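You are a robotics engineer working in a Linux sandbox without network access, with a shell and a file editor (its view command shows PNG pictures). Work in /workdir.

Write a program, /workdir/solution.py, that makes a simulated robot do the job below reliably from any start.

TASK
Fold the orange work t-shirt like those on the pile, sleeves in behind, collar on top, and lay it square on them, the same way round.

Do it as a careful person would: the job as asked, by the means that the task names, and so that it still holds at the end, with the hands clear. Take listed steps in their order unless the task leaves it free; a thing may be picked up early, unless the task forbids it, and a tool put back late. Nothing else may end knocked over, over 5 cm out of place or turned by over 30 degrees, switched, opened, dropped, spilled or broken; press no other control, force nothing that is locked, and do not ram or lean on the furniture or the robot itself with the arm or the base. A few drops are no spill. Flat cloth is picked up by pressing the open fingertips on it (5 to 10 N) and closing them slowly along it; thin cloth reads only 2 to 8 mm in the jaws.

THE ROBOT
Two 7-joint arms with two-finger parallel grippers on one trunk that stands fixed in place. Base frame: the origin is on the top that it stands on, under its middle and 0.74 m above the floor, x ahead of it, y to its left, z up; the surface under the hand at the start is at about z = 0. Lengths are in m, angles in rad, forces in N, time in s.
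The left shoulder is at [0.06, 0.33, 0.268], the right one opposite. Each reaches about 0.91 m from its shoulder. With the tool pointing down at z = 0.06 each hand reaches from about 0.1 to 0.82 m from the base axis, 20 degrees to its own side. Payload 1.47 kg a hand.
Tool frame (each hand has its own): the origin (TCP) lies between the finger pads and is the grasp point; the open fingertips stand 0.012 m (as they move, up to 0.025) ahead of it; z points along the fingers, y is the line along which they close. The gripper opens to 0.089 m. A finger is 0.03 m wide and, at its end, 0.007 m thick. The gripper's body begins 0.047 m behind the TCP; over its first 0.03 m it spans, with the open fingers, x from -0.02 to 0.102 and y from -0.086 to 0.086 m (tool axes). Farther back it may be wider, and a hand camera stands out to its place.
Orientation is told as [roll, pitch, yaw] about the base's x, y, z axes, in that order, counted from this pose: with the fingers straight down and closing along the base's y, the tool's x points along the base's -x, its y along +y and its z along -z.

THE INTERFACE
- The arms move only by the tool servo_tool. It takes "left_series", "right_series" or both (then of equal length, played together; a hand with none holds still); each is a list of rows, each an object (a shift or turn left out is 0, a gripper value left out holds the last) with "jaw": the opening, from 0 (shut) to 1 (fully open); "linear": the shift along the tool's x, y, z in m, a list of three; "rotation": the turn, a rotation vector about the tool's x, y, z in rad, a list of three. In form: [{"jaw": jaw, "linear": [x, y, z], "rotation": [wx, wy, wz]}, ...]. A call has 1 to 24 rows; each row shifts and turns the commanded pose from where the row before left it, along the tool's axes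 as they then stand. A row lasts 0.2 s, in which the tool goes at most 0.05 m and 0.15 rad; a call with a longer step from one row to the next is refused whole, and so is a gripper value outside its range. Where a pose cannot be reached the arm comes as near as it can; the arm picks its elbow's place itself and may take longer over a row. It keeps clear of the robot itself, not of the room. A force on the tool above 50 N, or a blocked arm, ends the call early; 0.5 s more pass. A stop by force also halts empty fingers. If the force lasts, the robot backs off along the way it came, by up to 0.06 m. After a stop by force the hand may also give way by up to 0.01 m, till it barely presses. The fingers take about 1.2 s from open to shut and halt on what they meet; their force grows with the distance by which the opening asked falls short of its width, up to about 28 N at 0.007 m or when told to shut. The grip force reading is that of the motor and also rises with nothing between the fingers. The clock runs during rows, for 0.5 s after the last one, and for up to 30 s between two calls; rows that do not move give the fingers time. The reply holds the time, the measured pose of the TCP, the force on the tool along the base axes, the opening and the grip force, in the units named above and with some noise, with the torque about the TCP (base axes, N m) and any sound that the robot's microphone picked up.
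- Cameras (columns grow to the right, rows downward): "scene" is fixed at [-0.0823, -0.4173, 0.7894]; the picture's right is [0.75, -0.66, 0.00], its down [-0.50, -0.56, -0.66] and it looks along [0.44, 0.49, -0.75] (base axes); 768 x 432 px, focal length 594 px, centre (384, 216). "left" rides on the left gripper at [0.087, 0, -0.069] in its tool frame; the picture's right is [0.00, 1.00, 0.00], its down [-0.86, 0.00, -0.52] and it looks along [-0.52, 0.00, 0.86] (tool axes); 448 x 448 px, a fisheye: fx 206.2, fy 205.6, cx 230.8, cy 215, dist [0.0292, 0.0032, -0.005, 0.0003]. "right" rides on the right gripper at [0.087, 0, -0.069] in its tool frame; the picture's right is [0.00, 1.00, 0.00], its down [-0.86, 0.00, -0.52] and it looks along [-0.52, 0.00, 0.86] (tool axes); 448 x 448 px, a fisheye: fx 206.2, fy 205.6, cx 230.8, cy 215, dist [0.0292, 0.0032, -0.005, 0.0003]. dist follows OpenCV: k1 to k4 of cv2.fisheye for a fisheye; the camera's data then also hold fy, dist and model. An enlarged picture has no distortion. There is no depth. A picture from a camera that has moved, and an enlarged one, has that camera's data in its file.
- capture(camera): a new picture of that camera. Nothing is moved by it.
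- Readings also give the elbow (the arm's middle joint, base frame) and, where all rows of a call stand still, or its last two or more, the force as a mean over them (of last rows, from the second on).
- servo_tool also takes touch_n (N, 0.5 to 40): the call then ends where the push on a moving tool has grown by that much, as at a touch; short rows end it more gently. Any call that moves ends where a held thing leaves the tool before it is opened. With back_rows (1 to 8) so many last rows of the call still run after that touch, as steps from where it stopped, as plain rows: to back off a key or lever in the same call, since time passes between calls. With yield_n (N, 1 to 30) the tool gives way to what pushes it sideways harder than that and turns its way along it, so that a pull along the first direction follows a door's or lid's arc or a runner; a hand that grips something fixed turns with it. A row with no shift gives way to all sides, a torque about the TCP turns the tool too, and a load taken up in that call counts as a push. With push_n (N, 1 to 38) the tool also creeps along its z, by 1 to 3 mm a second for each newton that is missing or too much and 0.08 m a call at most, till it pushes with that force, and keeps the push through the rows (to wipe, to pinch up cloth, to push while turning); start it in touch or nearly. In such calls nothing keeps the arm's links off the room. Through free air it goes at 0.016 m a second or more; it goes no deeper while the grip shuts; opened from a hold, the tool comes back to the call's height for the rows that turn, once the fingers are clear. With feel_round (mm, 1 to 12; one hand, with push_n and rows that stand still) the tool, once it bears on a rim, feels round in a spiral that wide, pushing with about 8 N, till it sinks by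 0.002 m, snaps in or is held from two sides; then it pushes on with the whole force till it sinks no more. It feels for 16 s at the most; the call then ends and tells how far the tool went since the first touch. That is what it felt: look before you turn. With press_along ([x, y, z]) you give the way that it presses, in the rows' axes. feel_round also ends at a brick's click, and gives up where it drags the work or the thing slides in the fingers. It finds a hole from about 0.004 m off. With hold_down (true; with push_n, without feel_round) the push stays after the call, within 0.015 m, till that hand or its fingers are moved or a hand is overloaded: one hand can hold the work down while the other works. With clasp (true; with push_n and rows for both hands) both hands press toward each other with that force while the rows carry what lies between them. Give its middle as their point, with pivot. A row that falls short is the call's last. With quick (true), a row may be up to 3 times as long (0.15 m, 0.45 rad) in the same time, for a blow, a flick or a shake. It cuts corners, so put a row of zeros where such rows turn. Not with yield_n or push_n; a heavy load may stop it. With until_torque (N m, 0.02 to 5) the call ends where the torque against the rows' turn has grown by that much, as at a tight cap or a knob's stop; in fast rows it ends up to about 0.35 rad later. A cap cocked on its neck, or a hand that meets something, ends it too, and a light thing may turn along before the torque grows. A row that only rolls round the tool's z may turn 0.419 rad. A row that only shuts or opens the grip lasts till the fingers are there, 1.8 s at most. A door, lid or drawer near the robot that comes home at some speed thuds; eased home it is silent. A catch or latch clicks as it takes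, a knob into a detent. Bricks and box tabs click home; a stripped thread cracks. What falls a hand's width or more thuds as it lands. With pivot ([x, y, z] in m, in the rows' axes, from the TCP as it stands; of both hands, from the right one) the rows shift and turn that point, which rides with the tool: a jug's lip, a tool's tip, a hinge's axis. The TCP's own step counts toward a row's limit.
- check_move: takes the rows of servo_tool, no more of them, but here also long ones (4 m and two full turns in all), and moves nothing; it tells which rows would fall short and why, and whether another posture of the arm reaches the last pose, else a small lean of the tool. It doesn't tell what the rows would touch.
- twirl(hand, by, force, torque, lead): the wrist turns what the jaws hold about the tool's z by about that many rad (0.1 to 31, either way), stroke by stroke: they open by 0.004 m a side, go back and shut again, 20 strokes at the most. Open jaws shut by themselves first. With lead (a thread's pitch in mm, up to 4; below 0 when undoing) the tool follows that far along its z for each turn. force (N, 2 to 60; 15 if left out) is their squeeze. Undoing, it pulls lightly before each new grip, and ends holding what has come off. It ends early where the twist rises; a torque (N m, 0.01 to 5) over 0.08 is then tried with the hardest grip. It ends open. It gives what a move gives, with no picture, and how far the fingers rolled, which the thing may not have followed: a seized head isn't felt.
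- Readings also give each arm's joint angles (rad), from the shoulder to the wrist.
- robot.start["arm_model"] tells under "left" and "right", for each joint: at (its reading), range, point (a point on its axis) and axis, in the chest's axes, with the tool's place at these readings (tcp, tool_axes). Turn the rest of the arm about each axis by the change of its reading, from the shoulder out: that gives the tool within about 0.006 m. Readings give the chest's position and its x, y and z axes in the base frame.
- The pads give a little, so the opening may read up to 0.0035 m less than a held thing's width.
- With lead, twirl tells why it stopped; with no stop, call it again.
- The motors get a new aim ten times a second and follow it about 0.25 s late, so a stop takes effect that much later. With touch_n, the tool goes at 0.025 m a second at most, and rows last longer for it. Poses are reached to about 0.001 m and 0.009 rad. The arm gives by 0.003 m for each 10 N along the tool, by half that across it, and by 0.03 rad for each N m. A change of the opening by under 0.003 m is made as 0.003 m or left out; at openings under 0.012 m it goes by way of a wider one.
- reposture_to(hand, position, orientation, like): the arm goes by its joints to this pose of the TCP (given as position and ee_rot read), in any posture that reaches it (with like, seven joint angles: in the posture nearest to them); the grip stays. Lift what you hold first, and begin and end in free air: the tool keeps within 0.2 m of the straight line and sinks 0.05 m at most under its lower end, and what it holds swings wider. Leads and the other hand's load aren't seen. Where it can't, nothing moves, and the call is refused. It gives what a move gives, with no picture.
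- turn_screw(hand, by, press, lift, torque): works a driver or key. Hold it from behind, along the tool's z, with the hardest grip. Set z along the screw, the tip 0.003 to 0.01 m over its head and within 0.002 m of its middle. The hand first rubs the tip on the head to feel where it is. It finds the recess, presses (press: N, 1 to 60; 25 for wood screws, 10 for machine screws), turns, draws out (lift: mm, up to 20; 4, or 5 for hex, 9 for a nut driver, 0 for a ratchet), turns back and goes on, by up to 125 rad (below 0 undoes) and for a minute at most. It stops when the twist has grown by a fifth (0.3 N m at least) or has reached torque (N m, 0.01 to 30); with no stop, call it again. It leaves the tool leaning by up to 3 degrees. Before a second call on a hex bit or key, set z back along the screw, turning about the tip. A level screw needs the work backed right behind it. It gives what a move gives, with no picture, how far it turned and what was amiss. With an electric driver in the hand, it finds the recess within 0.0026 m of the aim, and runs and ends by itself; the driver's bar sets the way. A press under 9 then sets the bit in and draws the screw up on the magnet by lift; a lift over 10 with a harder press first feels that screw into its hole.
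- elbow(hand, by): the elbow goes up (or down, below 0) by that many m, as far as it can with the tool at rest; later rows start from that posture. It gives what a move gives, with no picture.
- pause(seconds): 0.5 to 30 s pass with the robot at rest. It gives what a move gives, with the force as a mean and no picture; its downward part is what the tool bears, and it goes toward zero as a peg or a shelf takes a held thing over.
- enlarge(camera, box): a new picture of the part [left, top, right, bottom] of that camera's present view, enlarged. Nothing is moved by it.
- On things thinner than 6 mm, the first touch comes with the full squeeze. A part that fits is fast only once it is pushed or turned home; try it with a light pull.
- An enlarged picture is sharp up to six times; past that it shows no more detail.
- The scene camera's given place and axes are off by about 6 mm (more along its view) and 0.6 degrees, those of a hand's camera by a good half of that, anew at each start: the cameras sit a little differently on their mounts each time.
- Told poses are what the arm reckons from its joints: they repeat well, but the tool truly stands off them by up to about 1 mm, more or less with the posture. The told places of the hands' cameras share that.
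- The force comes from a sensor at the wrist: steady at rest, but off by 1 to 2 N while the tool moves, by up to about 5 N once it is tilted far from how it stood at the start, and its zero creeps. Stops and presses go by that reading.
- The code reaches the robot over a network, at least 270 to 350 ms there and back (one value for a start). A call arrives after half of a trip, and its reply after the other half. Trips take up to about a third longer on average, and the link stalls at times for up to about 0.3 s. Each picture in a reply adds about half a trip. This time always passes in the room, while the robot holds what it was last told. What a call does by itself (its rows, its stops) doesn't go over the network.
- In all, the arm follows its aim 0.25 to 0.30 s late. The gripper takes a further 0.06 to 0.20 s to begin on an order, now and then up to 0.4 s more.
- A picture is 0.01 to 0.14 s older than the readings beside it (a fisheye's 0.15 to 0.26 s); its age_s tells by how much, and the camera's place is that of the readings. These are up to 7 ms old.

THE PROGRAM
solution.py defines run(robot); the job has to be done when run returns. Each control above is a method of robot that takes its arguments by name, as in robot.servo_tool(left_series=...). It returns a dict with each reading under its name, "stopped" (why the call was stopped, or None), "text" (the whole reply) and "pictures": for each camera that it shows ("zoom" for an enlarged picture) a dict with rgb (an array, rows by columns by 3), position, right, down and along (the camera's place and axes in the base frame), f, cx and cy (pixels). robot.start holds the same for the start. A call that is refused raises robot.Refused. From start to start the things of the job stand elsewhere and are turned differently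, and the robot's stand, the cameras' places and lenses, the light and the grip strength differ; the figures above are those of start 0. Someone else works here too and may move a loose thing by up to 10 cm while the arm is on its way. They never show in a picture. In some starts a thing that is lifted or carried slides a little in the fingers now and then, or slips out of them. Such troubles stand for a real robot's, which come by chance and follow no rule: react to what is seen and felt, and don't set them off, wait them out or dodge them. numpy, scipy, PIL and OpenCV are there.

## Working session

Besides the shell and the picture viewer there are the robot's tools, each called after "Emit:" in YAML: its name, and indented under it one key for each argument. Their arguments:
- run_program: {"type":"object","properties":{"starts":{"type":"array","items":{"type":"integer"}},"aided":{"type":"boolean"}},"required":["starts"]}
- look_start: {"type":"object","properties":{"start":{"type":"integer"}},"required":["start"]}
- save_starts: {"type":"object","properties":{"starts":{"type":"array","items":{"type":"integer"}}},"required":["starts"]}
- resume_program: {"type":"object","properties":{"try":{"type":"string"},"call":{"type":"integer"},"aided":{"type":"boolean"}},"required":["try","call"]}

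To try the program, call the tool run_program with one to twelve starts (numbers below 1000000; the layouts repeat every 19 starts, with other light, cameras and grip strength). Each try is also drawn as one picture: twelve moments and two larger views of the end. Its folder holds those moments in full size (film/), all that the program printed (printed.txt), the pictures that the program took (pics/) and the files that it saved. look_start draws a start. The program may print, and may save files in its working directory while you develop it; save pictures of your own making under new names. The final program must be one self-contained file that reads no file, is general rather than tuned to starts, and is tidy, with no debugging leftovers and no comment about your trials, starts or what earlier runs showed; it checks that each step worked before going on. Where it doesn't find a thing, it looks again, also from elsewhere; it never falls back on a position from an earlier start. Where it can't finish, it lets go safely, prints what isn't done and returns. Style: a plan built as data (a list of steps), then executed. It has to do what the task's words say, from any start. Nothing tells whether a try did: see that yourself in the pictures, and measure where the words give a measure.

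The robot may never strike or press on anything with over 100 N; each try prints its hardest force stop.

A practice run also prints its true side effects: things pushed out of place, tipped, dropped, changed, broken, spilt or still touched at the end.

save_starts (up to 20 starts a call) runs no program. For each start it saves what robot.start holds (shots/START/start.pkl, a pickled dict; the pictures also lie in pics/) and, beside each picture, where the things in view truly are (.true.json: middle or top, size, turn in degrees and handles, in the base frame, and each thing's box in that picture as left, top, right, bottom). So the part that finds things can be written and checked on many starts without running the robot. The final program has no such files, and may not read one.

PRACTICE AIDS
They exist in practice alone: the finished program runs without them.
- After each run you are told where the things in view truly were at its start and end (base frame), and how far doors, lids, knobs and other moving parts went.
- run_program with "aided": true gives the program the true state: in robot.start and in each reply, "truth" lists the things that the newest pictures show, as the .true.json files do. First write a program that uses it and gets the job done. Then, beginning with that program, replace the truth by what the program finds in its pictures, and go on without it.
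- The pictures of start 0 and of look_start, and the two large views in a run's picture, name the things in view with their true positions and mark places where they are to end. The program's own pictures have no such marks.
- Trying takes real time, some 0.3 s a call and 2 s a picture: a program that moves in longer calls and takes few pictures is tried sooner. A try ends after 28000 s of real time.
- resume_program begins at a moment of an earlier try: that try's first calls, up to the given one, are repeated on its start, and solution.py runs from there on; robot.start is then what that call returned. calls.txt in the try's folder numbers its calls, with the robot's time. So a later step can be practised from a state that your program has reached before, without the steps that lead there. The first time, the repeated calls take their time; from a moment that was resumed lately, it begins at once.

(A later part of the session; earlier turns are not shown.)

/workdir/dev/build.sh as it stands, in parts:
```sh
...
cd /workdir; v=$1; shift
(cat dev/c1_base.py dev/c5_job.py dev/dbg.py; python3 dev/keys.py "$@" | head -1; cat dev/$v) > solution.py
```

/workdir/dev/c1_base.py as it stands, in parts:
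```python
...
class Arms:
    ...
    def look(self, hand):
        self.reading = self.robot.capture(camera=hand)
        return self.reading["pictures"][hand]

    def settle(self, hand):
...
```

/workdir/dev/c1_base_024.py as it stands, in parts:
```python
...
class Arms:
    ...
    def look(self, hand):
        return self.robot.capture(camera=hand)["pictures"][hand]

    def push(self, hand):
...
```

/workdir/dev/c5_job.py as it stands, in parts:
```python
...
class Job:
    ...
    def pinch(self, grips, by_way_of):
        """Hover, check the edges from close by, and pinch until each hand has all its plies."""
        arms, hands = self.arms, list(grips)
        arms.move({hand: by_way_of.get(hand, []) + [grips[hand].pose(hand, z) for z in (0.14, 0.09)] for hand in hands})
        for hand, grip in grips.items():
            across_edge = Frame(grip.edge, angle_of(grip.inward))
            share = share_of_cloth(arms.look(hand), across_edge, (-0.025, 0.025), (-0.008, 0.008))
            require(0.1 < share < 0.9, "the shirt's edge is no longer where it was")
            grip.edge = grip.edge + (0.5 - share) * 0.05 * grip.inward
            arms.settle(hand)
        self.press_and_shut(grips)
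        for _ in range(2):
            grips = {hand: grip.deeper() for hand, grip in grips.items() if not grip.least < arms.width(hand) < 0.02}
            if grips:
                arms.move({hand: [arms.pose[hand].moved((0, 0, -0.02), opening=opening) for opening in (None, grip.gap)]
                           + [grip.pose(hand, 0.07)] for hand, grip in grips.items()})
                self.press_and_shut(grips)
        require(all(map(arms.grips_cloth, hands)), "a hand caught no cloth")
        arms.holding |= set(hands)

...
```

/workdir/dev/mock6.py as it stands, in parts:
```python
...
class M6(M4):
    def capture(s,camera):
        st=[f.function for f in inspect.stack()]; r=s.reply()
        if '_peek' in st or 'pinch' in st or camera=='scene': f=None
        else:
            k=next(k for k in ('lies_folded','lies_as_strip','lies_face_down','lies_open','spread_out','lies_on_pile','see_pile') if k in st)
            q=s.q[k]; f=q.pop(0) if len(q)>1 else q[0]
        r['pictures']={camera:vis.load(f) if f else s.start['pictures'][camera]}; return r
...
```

Emit:
run_program:
  starts: [14,18,6,10,13,7,1,9]
  aided: true

```text
start 14: the program crashed; ended at 13 s after 7 calls; force stops 0; side effects: none; picture: runs/030_start14/film.png
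truly, at the start (base frame, m): orange work t-shirt middle [0.212, -0.154, 0.017], its own corners (two of the hem, then the upper outer ends) [[0.372, 0.09, 0.002], [-0.014, -0.157, 0.002], [0.416, -0.337, 0.002], [0.218, -0.075, 0.07]], the middle of its top edge [0.255, -0.199, 0.04], 35% lying open; folded orange t-shirt middle [0.246, -0.62, 0.029], turned -85.0 degrees; folded orange t-shirt middle [0.249, -0.611, 0.009], turned -87.0 degrees
truly, at the end (base frame, m): orange work t-shirt middle [0.212, -0.154, 0.017], its own corners (two of the hem, then the upper outer ends) [[0.372, 0.09, 0.002], [-0.014, -0.157, 0.002], [0.416, -0.337, 0.002], [0.218, -0.075, 0.07]], the middle of its top edge [0.255, -0.199, 0.04], 35% lying open; folded orange t-shirt middle [0.246, -0.62, 0.029], turned -85.0 degrees; folded orange t-shirt middle [0.249, -0.611, 0.009], turned -87.0 degrees
Traceback (most recent call last):
  File "solution.py", line 783, in run
    arms.raise_elbows(); pile = job.pile; del out[:]
    ~~~~~~~~~~~~~~~~~^^
  File "solution.py", line 359, in raise_elbows
    joints, pose = self.reading[hand + "_joint angles"], self.pose[hand]
                   ~~~~~~~~~~~~^^^^^^^^^^^^^^^^^^^^^^^^
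KeyError: 'left_joint angles'

start 18: the program crashed; ended at 13 s after 6 calls; force stops 0; side effects: none; picture: runs/030_start18/film.png
truly, at the start (base frame, m): orange work t-shirt middle [0.218, -0.139, 0.017], its own corners (two of the hem, then the upper outer ends) [[0.374, 0.108, 0.002], [-0.008, -0.146, 0.002], [0.426, -0.318, 0.002], [0.223, -0.06, 0.07]], the middle of its top edge [0.262, -0.183, 0.04], 35% lying open; folded orange t-shirt middle [0.204, -0.596, 0.029], turned -92.0 degrees; folded orange t-shirt middle [0.21, -0.596, 0.009], turned -95.0 degrees
truly, at the end (base frame, m): orange work t-shirt middle [0.218, -0.139, 0.017], its own corners (two of the hem, then the upper outer ends) [[0.374, 0.108, 0.002], [-0.008, -0.146, 0.002], [0.426, -0.318, 0.002], [0.223, -0.06, 0.07]], the middle of its top edge [0.262, -0.183, 0.04], 35% lying open; folded orange t-shirt middle [0.204, -0.596, 0.029], turned -92.0 degrees; folded orange t-shirt middle [0.21, -0.596, 0.009], turned -95.0 degrees
Traceback (most recent call last):
  File "solution.py", line 783, in run
    arms.raise_elbows(); pile = job.pile; del out[:]
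    ~~~~~~~~~~~~~~~~~^^
  File "solution.py", line 359, in raise_elbows
    joints, pose = self.reading[hand + "_joint angles"], self.pose[hand]
                   ~~~~~~~~~~~~^^^^^^^^^^^^^^^^^^^^^^^^
KeyError: 'left_joint angles'

start 6: the program crashed; ended at 13 s after 6 calls; force stops 0; side effects: none; picture: runs/030_start6/film.png
truly, at the start (base frame, m): orange work t-shirt middle [0.247, -0.148, 0.017], its own corners (two of the hem, then the upper outer ends) [[0.32, 0.134, 0.002], [0.033, -0.224, 0.002], [0.499, -0.256, 0.002], [0.228, -0.071, 0.07]], the middle of its top edge [0.302, -0.177, 0.04], 35% lying open; folded orange t-shirt middle [0.212, -0.672, 0.029], turned -74.0 degrees; folded orange t-shirt middle [0.213, -0.666, 0.009], turned -77.0 degrees
truly, at the end (base frame, m): orange work t-shirt middle [0.247, -0.148, 0.017], its own corners (two of the hem, then the upper outer ends) [[0.32, 0.134, 0.002], [0.033, -0.224, 0.002], [0.499, -0.256, 0.002], [0.228, -0.071, 0.07]], the middle of its top edge [0.302, -0.177, 0.04], 35% lying open; folded orange t-shirt middle [0.212, -0.672, 0.029], turned -74.0 degrees; folded orange t-shirt middle [0.213, -0.666, 0.009], turned -77.0 degrees
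Traceback (most recent call last):
  File "solution.py", line 783, in run
    arms.raise_elbows(); pile = job.pile; del out[:]
    ~~~~~~~~~~~~~~~~~^^
  File "solution.py", line 359, in raise_elbows
    joints, pose = self.reading[hand + "_joint angles"], self.pose[hand]
                   ~~~~~~~~~~~~^^^^^^^^^^^^^^^^^^^^^^^^
KeyError: 'left_joint angles'

start 10: the program crashed; ended at 13 s after 6 calls; force stops 0; side effects: none; picture: runs/030_start10/film.png
truly, at the start (base frame, m): orange work t-shirt middle [0.233, -0.147, 0.017], its own corners (two of the hem, then the upper outer ends) [[0.355, 0.118, 0.002], [0.009, -0.183, 0.002], [0.462, -0.297, 0.002], [0.228, -0.067, 0.07]], the middle of its top edge [0.283, -0.185, 0.04], 35% lying open; folded orange t-shirt middle [0.166, -0.571, 0.029], turned -92.0 degrees; folded orange t-shirt middle [0.171, -0.57, 0.009], turned -95.0 degrees
truly, at the end (base frame, m): orange work t-shirt middle [0.233, -0.147, 0.017], its own corners (two of the hem, then the upper outer ends) [[0.355, 0.118, 0.002], [0.009, -0.183, 0.002], [0.462, -0.297, 0.002], [0.228, -0.067, 0.07]], the middle of its top edge [0.283, -0.185, 0.04], 35% lying open; folded orange t-shirt middle [0.166, -0.571, 0.029], turned -92.0 degrees; folded orange t-shirt middle [0.171, -0.57, 0.009], turned -95.0 degrees
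Traceback (most recent call last):
  File "solution.py", line 783, in run
    arms.raise_elbows(); pile = job.pile; del out[:]
    ~~~~~~~~~~~~~~~~~^^
  File "solution.py", line 359, in raise_elbows
    joints, pose = self.reading[hand + "_joint angles"], self.pose[hand]
                   ~~~~~~~~~~~~^^^^^^^^^^^^^^^^^^^^^^^^
KeyError: 'left_joint angles'

start 13: the program crashed; ended at 14 s after 7 calls; force stops 0; side effects: none; picture: runs/030_start13/film.png
truly, at the start (base frame, m): orange work t-shirt middle [0.231, -0.15, 0.017], its own corners (two of the hem, then the upper outer ends) [[0.35, 0.117, 0.002], [0.008, -0.188, 0.002], [0.462, -0.298, 0.002], [0.225, -0.07, 0.07]], the middle of its top edge [0.281, -0.187, 0.04], 35% lying open; folded orange t-shirt middle [0.298, -0.676, 0.029], turned -108.0 degrees; folded orange t-shirt middle [0.301, -0.664, 0.009], turned -111.0 degrees
truly, at the end (base frame, m): orange work t-shirt middle [0.231, -0.15, 0.017], its own corners (two of the hem, then the upper outer ends) [[0.35, 0.117, 0.002], [0.008, -0.188, 0.002], [0.462, -0.298, 0.002], [0.225, -0.07, 0.07]], the middle of its top edge [0.281, -0.187, 0.04], 35% lying open; folded orange t-shirt middle [0.298, -0.676, 0.029], turned -108.0 degrees; folded orange t-shirt middle [0.301, -0.664, 0.009], turned -111.0 degrees
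Traceback (most recent call last):
  File "solution.py", line 783, in run
    arms.raise_elbows(); pile = job.pile; del out[:]
    ~~~~~~~~~~~~~~~~~^^
  File "solution.py", line 359, in raise_elbows
    joints, pose = self.reading[hand + "_joint angles"], self.pose[hand]
                   ~~~~~~~~~~~~^^^^^^^^^^^^^^^^^^^^^^^^
KeyError: 'left_joint angles'

start 7: the program crashed; ended at 13 s after 7 calls; force stops 0; side effects: none; picture: runs/030_start7/film.png
truly, at the start (base frame, m): orange work t-shirt middle [0.192, -0.135, 0.017], its own corners (two of the hem, then the upper outer ends) [[0.311, 0.132, 0.002], [-0.031, -0.174, 0.002], [0.423, -0.282, 0.002], [0.186, -0.055, 0.07]], the middle of its top edge [0.242, -0.172, 0.04], 35% lying open; folded orange t-shirt middle [0.229, -0.594, 0.029], turned -82.0 degrees; folded orange t-shirt middle [0.231, -0.582, 0.009], turned -85.0 degrees
truly, at the end (base frame, m): orange work t-shirt middle [0.192, -0.135, 0.017], its own corners (two of the hem, then the upper outer ends) [[0.311, 0.132, 0.002], [-0.031, -0.174, 0.002], [0.423, -0.282, 0.002], [0.186, -0.055, 0.07]], the middle of its top edge [0.242, -0.172, 0.04], 35% lying open; folded orange t-shirt middle [0.229, -0.594, 0.029], turned -82.0 degrees; folded orange t-shirt middle [0.231, -0.582, 0.009], turned -85.0 degrees
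Traceback (most recent call last):
  File "solution.py", line 783, in run
    arms.raise_elbows(); pile = job.pile; del out[:]
    ~~~~~~~~~~~~~~~~~^^
  File "solution.py", line 359, in raise_elbows
    joints, pose = self.reading[hand + "_joint angles"], self.pose[hand]
                   ~~~~~~~~~~~~^^^^^^^^^^^^^^^^^^^^^^^^
KeyError: 'left_joint angles'

start 1: the program crashed; ended at 13 s after 7 calls; force stops 0; side effects: none; picture: runs/030_start1/film.png
truly, at the start (base frame, m): orange work t-shirt middle [0.242, -0.158, 0.017], its own corners (two of the hem, then the upper outer ends) [[0.425, 0.069, 0.002], [0.016, -0.139, 0.002], [0.428, -0.36, 0.002], [0.256, -0.08, 0.07]], the middle of its top edge [0.281, -0.207, 0.04], 35% lying open; folded orange t-shirt middle [0.258, -0.683, 0.029], turned -94.0 degrees; folded orange t-shirt middle [0.263, -0.685, 0.009], turned -97.0 degrees
truly, at the end (base frame, m): orange work t-shirt middle [0.242, -0.158, 0.017], its own corners (two of the hem, then the upper outer ends) [[0.425, 0.069, 0.002], [0.016, -0.139, 0.002], [0.428, -0.36, 0.002], [0.256, -0.08, 0.07]], the middle of its top edge [0.281, -0.207, 0.04], 35% lying open; folded orange t-shirt middle [0.258, -0.683, 0.029], turned -94.0 degrees; folded orange t-shirt middle [0.263, -0.685, 0.009], turned -97.0 degrees
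Traceback (most recent call last):
  File "solution.py", line 783, in run
    arms.raise_elbows(); pile = job.pile; del out[:]
    ~~~~~~~~~~~~~~~~~^^
  File "solution.py", line 359, in raise_elbows
    joints, pose = self.reading[hand + "_joint angles"], self.pose[hand]
                   ~~~~~~~~~~~~^^^^^^^^^^^^^^^^^^^^^^^^
KeyError: 'left_joint angles'

start 9: the program crashed; ended at 15 s after 7 calls; force stops 0; side effects: none; picture: runs/030_start9/film.png
truly, at the start (base frame, m): orange work t-shirt middle [0.23, -0.151, 0.017], its own corners (two of the hem, then the upper outer ends) [[0.351, 0.115, 0.002], [0.007, -0.188, 0.002], [0.46, -0.3, 0.002], [0.224, -0.071, 0.07]], the middle of its top edge [0.28, -0.189, 0.04], 35% lying open; folded orange t-shirt middle [0.264, -0.691, 0.029], turned -84.0 degrees; folded orange t-shirt middle [0.267, -0.681, 0.009], turned -86.0 degrees
truly, at the end (base frame, m): orange work t-shirt middle [0.23, -0.151, 0.017], its own corners (two of the hem, then the upper outer ends) [[0.351, 0.115, 0.002], [0.007, -0.188, 0.002], [0.46, -0.3, 0.002], [0.224, -0.071, 0.07]], the middle of its top edge [0.28, -0.189, 0.04], 35% lying open; folded orange t-shirt middle [0.264, -0.691, 0.029], turned -84.0 degrees; folded orange t-shirt middle [0.267, -0.681, 0.009], turned -86.0 degrees
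Traceback (most recent call last):
  File "solution.py", line 783, in run
    arms.raise_elbows(); pile = job.pile; del out[:]
    ~~~~~~~~~~~~~~~~~^^
  File "solution.py", line 359, in raise_elbows
    joints, pose = self.reading[hand + "_joint angles"], self.pose[hand]
                   ~~~~~~~~~~~~^^^^^^^^^^^^^^^^^^^^^^^^
KeyError: 'left_joint angles'
```

```bash
cd /workdir; for s in 14 18 6 10 13 7 1 9; do echo "#### $s"; head -3 runs/030_start$s/out.txt; done; for s in 14 6 13; do tail -n +4 runs/030_start$s/out.txt; done
```

```text
#### 14
#### 18
#### 6
#### 10
#### 13
#### 7
#### 1
#### 9
```

```bash
cd /workdir; python3 - <<'E'
s=open('dev/c1_base.py').read()
s=s.replace('''        self.reading = self.robot.capture(camera=hand)
        return self.reading["pictures"][hand]
''','''        return self.robot.capture(camera=hand)["pictures"][hand]
''')
open('dev/c1_base.py','w').write(s)
s=open('dev/c5_job.py').read()
s=s.replace("for z in (0.14, 0.09)] for hand in hands","for z in (0.14, 0.09, 0.09)] for hand in hands")
open('dev/c5_job.py','w').write(s)
E
sed '/^PLAN = \[/,$d' dev/c5_job.py > tmp/j.py; cat dev/c1_base.py tmp/j.py dev/probe2.py > solution.py
```

```text
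(no output)
```

Emit:
run_program:
  starts: [14,18,6,10,13,7]
  aided: true

```text
start 14: the program ran to its end; ended at 292 s after 103 calls; force stops 0; side effects: none; picture: runs/031_start14/film.png
truly, at the start (base frame, m): orange work t-shirt middle [0.212, -0.154, 0.017], its own corners (two of the hem, then the upper outer ends) [[0.372, 0.09, 0.002], [-0.014, -0.157, 0.002], [0.416, -0.337, 0.002], [0.218, -0.075, 0.07]], the middle of its top edge [0.255, -0.199, 0.04], 35% lying open; folded orange t-shirt middle [0.246, -0.62, 0.029], turned -85.0 degrees; folded orange t-shirt middle [0.249, -0.611, 0.009], turned -87.0 degrees
truly, at the end (base frame, m): orange work t-shirt middle [0.212, -0.154, 0.017], its own corners (two of the hem, then the upper outer ends) [[0.372, 0.09, 0.002], [-0.014, -0.157, 0.002], [0.416, -0.337, 0.002], [0.218, -0.075, 0.07]], the middle of its top edge [0.255, -0.199, 0.04], 35% lying open

start 18: the program ran to its end; ended at 301 s after 112 calls; force stops 0; side effects: none; picture: runs/031_start18/film.png
truly, at the start (base frame, m): orange work t-shirt middle [0.218, -0.139, 0.017], its own corners (two of the hem, then the upper outer ends) [[0.374, 0.108, 0.002], [-0.008, -0.146, 0.002], [0.426, -0.318, 0.002], [0.223, -0.06, 0.07]], the middle of its top edge [0.262, -0.183, 0.04], 35% lying open; folded orange t-shirt middle [0.204, -0.596, 0.029], turned -92.0 degrees; folded orange t-shirt middle [0.21, -0.596, 0.009], turned -95.0 degrees
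truly, at the end (base frame, m): orange work t-shirt middle [0.218, -0.139, 0.017], its own corners (two of the hem, then the upper outer ends) [[0.374, 0.108, 0.002], [-0.008, -0.146, 0.002], [0.426, -0.318, 0.002], [0.223, -0.06, 0.07]], the middle of its top edge [0.262, -0.183, 0.04], 35% lying open

start 6: the program ran to its end; ended at 298 s after 101 calls; force stops 0; side effects: none; picture: runs/031_start6/film.png
truly, at the start (base frame, m): orange work t-shirt middle [0.247, -0.148, 0.017], its own corners (two of the hem, then the upper outer ends) [[0.32, 0.134, 0.002], [0.033, -0.224, 0.002], [0.499, -0.256, 0.002], [0.228, -0.071, 0.07]], the middle of its top edge [0.302, -0.177, 0.04], 35% lying open; folded orange t-shirt middle [0.212, -0.672, 0.029], turned -74.0 degrees; folded orange t-shirt middle [0.213, -0.666, 0.009], turned -77.0 degrees
truly, at the end (base frame, m): orange work t-shirt middle [0.247, -0.148, 0.017], its own corners (two of the hem, then the upper outer ends) [[0.32, 0.134, 0.002], [0.033, -0.224, 0.002], [0.499, -0.256, 0.002], [0.228, -0.071, 0.07]], the middle of its top edge [0.302, -0.177, 0.04], 35% lying open

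start 10: the program ran to its end; ended at 311 s after 112 calls; force stops 0; side effects: none; picture: runs/031_start10/film.png
truly, at the start (base frame, m): orange work t-shirt middle [0.233, -0.147, 0.017], its own corners (two of the hem, then the upper outer ends) [[0.355, 0.118, 0.002], [0.009, -0.183, 0.002], [0.462, -0.297, 0.002], [0.228, -0.067, 0.07]], the middle of its top edge [0.283, -0.185, 0.04], 35% lying open; folded orange t-shirt middle [0.166, -0.571, 0.029], turned -92.0 degrees; folded orange t-shirt middle [0.171, -0.57, 0.009], turned -95.0 degrees
truly, at the end (base frame, m): orange work t-shirt middle [0.233, -0.147, 0.017], its own corners (two of the hem, then the upper outer ends) [[0.355, 0.118, 0.002], [0.009, -0.183, 0.002], [0.462, -0.297, 0.002], [0.228, -0.067, 0.07]], the middle of its top edge [0.283, -0.185, 0.04], 35% lying open

start 13: the program ran to its end; ended at 306 s after 110 calls; force stops 0; side effects: none; picture: runs/031_start13/film.png
truly, at the start (base frame, m): orange work t-shirt middle [0.231, -0.15, 0.017], its own corners (two of the hem, then the upper outer ends) [[0.35, 0.117, 0.002], [0.008, -0.188, 0.002], [0.462, -0.298, 0.002], [0.225, -0.07, 0.07]], the middle of its top edge [0.281, -0.187, 0.04], 35% lying open; folded orange t-shirt middle [0.298, -0.676, 0.029], turned -108.0 degrees; folded orange t-shirt middle [0.301, -0.664, 0.009], turned -111.0 degrees
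truly, at the end (base frame, m): orange work t-shirt middle [0.231, -0.15, 0.017], its own corners (two of the hem, then the upper outer ends) [[0.35, 0.117, 0.002], [0.008, -0.188, 0.002], [0.462, -0.298, 0.002], [0.225, -0.07, 0.07]], the middle of its top edge [0.281, -0.187, 0.04], 35% lying open

start 7: the program ran to its end; ended at 297 s after 105 calls; force stops 0; side effects: none; picture: runs/031_start7/film.png
truly, at the start (base frame, m): orange work t-shirt middle [0.192, -0.135, 0.017], its own corners (two of the hem, then the upper outer ends) [[0.311, 0.132, 0.002], [-0.031, -0.174, 0.002], [0.423, -0.282, 0.002], [0.186, -0.055, 0.07]], the middle of its top edge [0.242, -0.172, 0.04], 35% lying open; folded orange t-shirt middle [0.229, -0.594, 0.029], turned -82.0 degrees; folded orange t-shirt middle [0.231, -0.582, 0.009], turned -85.0 degrees
truly, at the end (base frame, m): orange work t-shirt middle [0.192, -0.135, 0.017], its own corners (two of the hem, then the upper outer ends) [[0.311, 0.132, 0.002], [-0.031, -0.174, 0.002], [0.423, -0.282, 0.002], [0.186, -0.055, 0.07]], the middle of its top edge [0.242, -0.172, 0.04], 35% lying open
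```

```bash
cd /workdir; for s in 14 18 6 10 13 7; do echo "#### $s"; head -3 runs/031_start$s/out.txt; done; for s in 14 6 13; do tail -n +4 runs/031_start$s/out.txt; done
```

```text
#### 14
22.2:[-1, 0, 0] 15.0:[-1, 0, 0] 22.0:[0, 0, 0] 15.5:[0, 0, 0] [-0.007, -0.01] 2.0 [ 0.001 -0.001] 0.00
22.5:[0, 0, 0] 14.6:[-2, 0, 1] 22.1:[0, 0, 0] 14.9:[1, 0, 1] [-0.009, -0.011] 1.0 [ 0.001 -0.003] 0.02
22.1:[0, 0, 0] 15.3:[-2, 0, 0] 22.2:[0, 0, 0] 15.4:[1, 1, 1] [-0.009, -0.011] 1.0 [ 0.    -0.002] 0.02
#### 18
22.5:[0, 0, 0] 14.6:[-1, 0, 0] 15.2:[-1, 0, 0] 22.0:[0, 0, 0] 14.8:[1, 0, -1] 14.9:[1, 0, 0] [-0.012, -0.001] 2.0 [ 0.002 -0.003] 0.02
22.3:[0, 0, 0] 15.3:[-1, 0, 0] 14.6:[-1, 0, 0] 21.4:[0, 0, 0] 15.4:[2, 0, 1] 14.5:[2, 0, 2] [-0.011, -0.001] 2.0 [ 0.002 -0.   ] 0.02
22.3:[0, 0, 0] 15.0:[-1, 0, 0] 15.1:[-2, 0, 2] 21.6:[0, 0, 0] 15.3:[0, 0, 0] 14.7:[1, 0, 1] [-0.012, -0.001] 2.0 [ 0.002 -0.002] 0.02
#### 6
22.3:[0, 0, 0] 15.4:[-1, 0, 1] 15.0:[0, 0, 0] 22.1:[0, 0, 0] 15.3:[0, 0, 0] 14.9:[1, 1, 1] [-0.006, -0.004] 2.0 [-0.002 -0.005] 0.03
21.8:[0, 0, 0] 14.9:[-1, 0, 0] 15.2:[-2, 0, 2] 21.3:[0, 0, 0] 15.5:[0, 0, 0] [-0.007, -0.005] 2.0 [-0.002 -0.006] 0.03
21.6:[0, 0, 0] 14.7:[-1, 0, 0] 15.3:[-1, 0, 1] 21.9:[0, 0, 0] 14.6:[1, 1, 1] [-0.006, -0.005] 2.0 [-0.003 -0.005] 0.03
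#### 10
22.5:[0, 0, 0] 14.9:[-1, -1, 0] 14.9:[-1, 0, 0] 21.3:[0, 0, 0] 15.5:[1, 0, 0] 14.8:[1, 0, 0] [-0.011, -0.002] 2.0 [ 0.004 -0.003] 0.03
22.6:[0, 0, 0] 14.6:[-1, 0, 1] 15.6:[-1, -1, 0] 22.8:[0, 0, 0] 15.1:[1, 0, 1] 14.6:[1, 0, 0] [-0.012, -0.001] 3.0 [ 0.004 -0.005] 0.03
22.0:[0, 0, 0] 15.4:[-1, 0, 1] 15.4:[-1, 0, 0] 22.7:[0, 0, 0] 14.3:[1, 0, 1] 15.1:[2, 0, 1] [-0.012, -0.001] 2.0 [ 0.005 -0.006] 0.02
#### 13
22.4:[1, 0, 0] 14.4:[0, 0, 0] 21.3:[0, 0, 0] 14.5:[1, 0, 0] [-0.008, -0.01] 2.0 [-0.002 -0.004] 0.03
22.5:[1, 0, -1] 14.1:[-1, 1, 0] 20.8:[0, 0, 0] 15.7:[2, 0, 0] [-0.01, -0.007] 1.0 [-0.003 -0.008] 0.05
22.3:[1, 0, 0] 15.0:[-1, 0, -1] 22.2:[0, 0, 0] 14.6:[1, 0, 0] [-0.01, -0.006] 2.0 [-0.004 -0.011] 0.07
#### 7
22.5:[-1, 1, 0] 14.8:[-1, 0, 0] 21.6:[-1, 0, 0] 15.0:[1, 1, 0] [-0.008, -0.013] 2.0 [ 0.006 -0.004] 0.02
22.6:[0, 0, 0] 14.7:[-1, 0, 1] 22.1:[0, 0, 0] 15.2:[1, 1, 0] [-0.008, -0.014] 2.0 [ 0.006 -0.004] 0.02
22.2:[-1, 1, 0] 15.2:[-1, 0, -1] 22.6:[0, 0, 0] 14.8:[1, 1, 0] [-0.008, -0.014] 2.0 [ 0.007 -0.004] 0.02
== x 0.21 swing 0.4 [] [0.16, -0.04, 0.42, 1.48] [-0.92, -0.8, 0.46, 2.57]
drag ok [] [0.88, 1.01, 0.4, 1.02] [-0.39, -0.8, 0.62, 3.03]
fold ok [] [0.34, 0.06, -0.35, 2.51] [-1.33, -1.16, 2.23, 1.06]
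== x 0.21 swing 0.25 [] [0.56, -0.04, 0.04, 1.47] [-0.62, -0.74, 0.23, 2.58]
drag ok [] [1.01, 0.98, 0.16, 1.03] [-0.28, -0.78, 0.49, 3.04]
fold stopped in row 23 (left hand): the arm was blocked (arm near the other [] [0.34, -0.04, -0.15, 2.45] [-1.03, -0.96, 2.01, 1.53]
== x 0.21 swing 0.1 [] [0.48, -0.04, 0.12, 1.47] [-0.41, -0.71, 0.06, 2.58]
drag ok [] [0.98, 0.99, 0.21, 1.02] [-0.1, -0.7, 0.27, 3.04]
fold ok [] [0.18, 0.06, -0.19, 2.51] [-1.39, -1.12, 2.35, 1.04]
== x 0.21 swing -0.05 [] [0.41, -0.04, 0.18, 1.46] [-0.29, -0.71, -0.03, 2.58]
drag ok [] [0.96, 0.98, 0.24, 1.04] [-0.02, -0.7, 0.16, 3.04]
fold ok [] [0.14, 0.06, -0.14, 2.51] [0.98, 1.1, 0.72, 1.04]
== x 0.21 swing -0.2 [] [0.37, -0.04, 0.21, 1.47] [-0.19, -0.71, -0.12, 2.58]
drag ok [] [0.93, 1.0, 0.32, 1.01] [0.06, -0.69, 0.07, 3.04]
fold ok [] [0.05, 0.06, -0.05, 2.5] [1.01, 1.07, 0.63, 1.06]
== x 0.21 swing -0.4 [] [0.29, -0.04, 0.29, 1.47] [-0.04, -0.73, -0.24, 2.58]
drag ok [] [0.92, 0.99, 0.31, 1.03] [0.19, -0.69, -0.09, 3.04]
fold ok [] [0.0, 0.06, -0.02, 2.51] [1.07, 1.03, 0.52, 1.07]
== x 0.235 swing 0.4 [] [0.16, -0.04, 0.42, 1.47] [-0.62, -0.73, 0.23, 2.58]
drag ok [] [0.86, 1.02, 0.38, 1.02] [-0.29, -0.74, 0.47, 3.02]
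fold ok [] [-0.01, 0.13, 0.0, 2.42] [-1.37, -1.2, 2.19, 1.02]
== x 0.235 swing 0.25 [] [0.25, -0.04, 0.34, 1.46] [-0.69, -0.75, 0.28, 2.58]
drag ok [] [0.89, 1.01, 0.33, 1.02] [-0.36, -0.77, 0.55, 3.02]
fold ok [] [-0.01, 0.13, 0.0, 2.42] [-1.36, -1.22, 2.14, 1.01]
== x 0.235 swing 0.1 [] [0.24, -0.04, 0.34, 1.47] [-0.4, -0.71, 0.06, 2.58]
drag ok [] [0.89, 1.01, 0.33, 1.02] [-0.11, -0.7, 0.25, 3.03]
fold ok [] [-0.01, 0.13, 0.0, 2.42] [0.93, 1.12, 0.75, 1.03]
== x 0.235 swing -0.05 [] [0.24, -0.04, 0.34, 1.47] [-0.3, -0.71, -0.03, 2.58]
drag ok [] [0.89, 1.01, 0.33, 1.03] [-0.02, -0.7, 0.14, 3.03]
fold ok [] [-0.05, 0.13, 0.04, 2.42] [0.96, 1.09, 0.68, 1.03]
== x 0.235 swing -0.2 [] [0.2, -0.04, 0.38, 1.47] [-0.18, -0.72, -0.12, 2.58]
drag ok [] [0.86, 1.01, 0.39, 1.03] [0.06, -0.69, 0.04, 3.04]
fold ok [] [-0.07, 0.13, 0.06, 2.42] [1.0, 1.06, 0.58, 1.05]
== x 0.235 swing -0.4 [] [0.18, -0.04, 0.4, 1.47] [-0.05, -0.73, -0.22, 2.58]
drag ok [] [0.9, 1.01, 0.3, 1.02] [0.18, -0.69, -0.1, 3.03]
fold ok [] [0.02, 0.13, -0.03, 2.42] [1.05, 1.03, 0.48, 1.06]
== x 0.26 swing 0.4 [] [0.19, -0.04, 0.39, 1.47] [-0.62, -0.74, 0.23, 2.58]
drag ok [] [0.89, 1.02, 0.28, 1.01] [-0.29, -0.73, 0.45, 3.02]
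fold ok [] [-0.04, 0.2, 0.03, 2.33] [-1.44, -1.18, 2.26, 1.01]
== x 0.26 swing 0.25 [] [0.22, -0.04, 0.37, 1.47] [-0.61, -0.74, 0.22, 2.58]
drag ok [] [0.86, 1.03, 0.33, 1.02] [-0.28, -0.73, 0.44, 3.02]
fold ok [] [-0.11, 0.2, 0.1, 2.32] [-1.44, -1.18, 2.26, 1.01]
== x 0.26 swing 0.1 [] [0.15, -0.04, 0.43, 1.47] [-0.41, -0.71, 0.06, 2.58]
drag ok [] [0.84, 1.04, 0.36, 1.0] [-0.1, -0.69, 0.22, 3.03]
fold ok [] [-0.16, 0.2, 0.15, 2.32] [0.92, 1.11, 0.7, 1.02]
== x 0.26 swing -0.05 [] [0.1, -0.04, 0.48, 1.47] [-0.3, -0.7, -0.03, 2.58]
drag ok [] [0.81, 1.04, 0.43, 1.01] [-0.02, -0.68, 0.12, 3.03]
fold ok [] [-0.17, 0.2, 0.16, 2.32] [0.96, 1.08, 0.61, 1.03]
== x 0.26 swing -0.2 [] [0.01, -0.05, 0.56, 1.47] [-0.19, -0.72, -0.12, 2.58]
drag ok [] [0.79, 1.05, 0.47, 1.01] [0.06, -0.68, 0.02, 3.04]
fold ok [] [-0.27, 0.21, 0.26, 2.32] [0.99, 1.06, 0.54, 1.04]
== x 0.26 swing -0.4 [] [0.23, -0.04, 0.35, 1.47] [-0.04, -0.73, -0.23, 2.58]
drag ok [] [0.88, 1.02, 0.29, 1.02] [0.19, -0.67, -0.12, 3.03]
fold ok [] [-0.0, 0.2, -0.0, 2.32] [1.05, 1.03, 0.43, 1.04]
```

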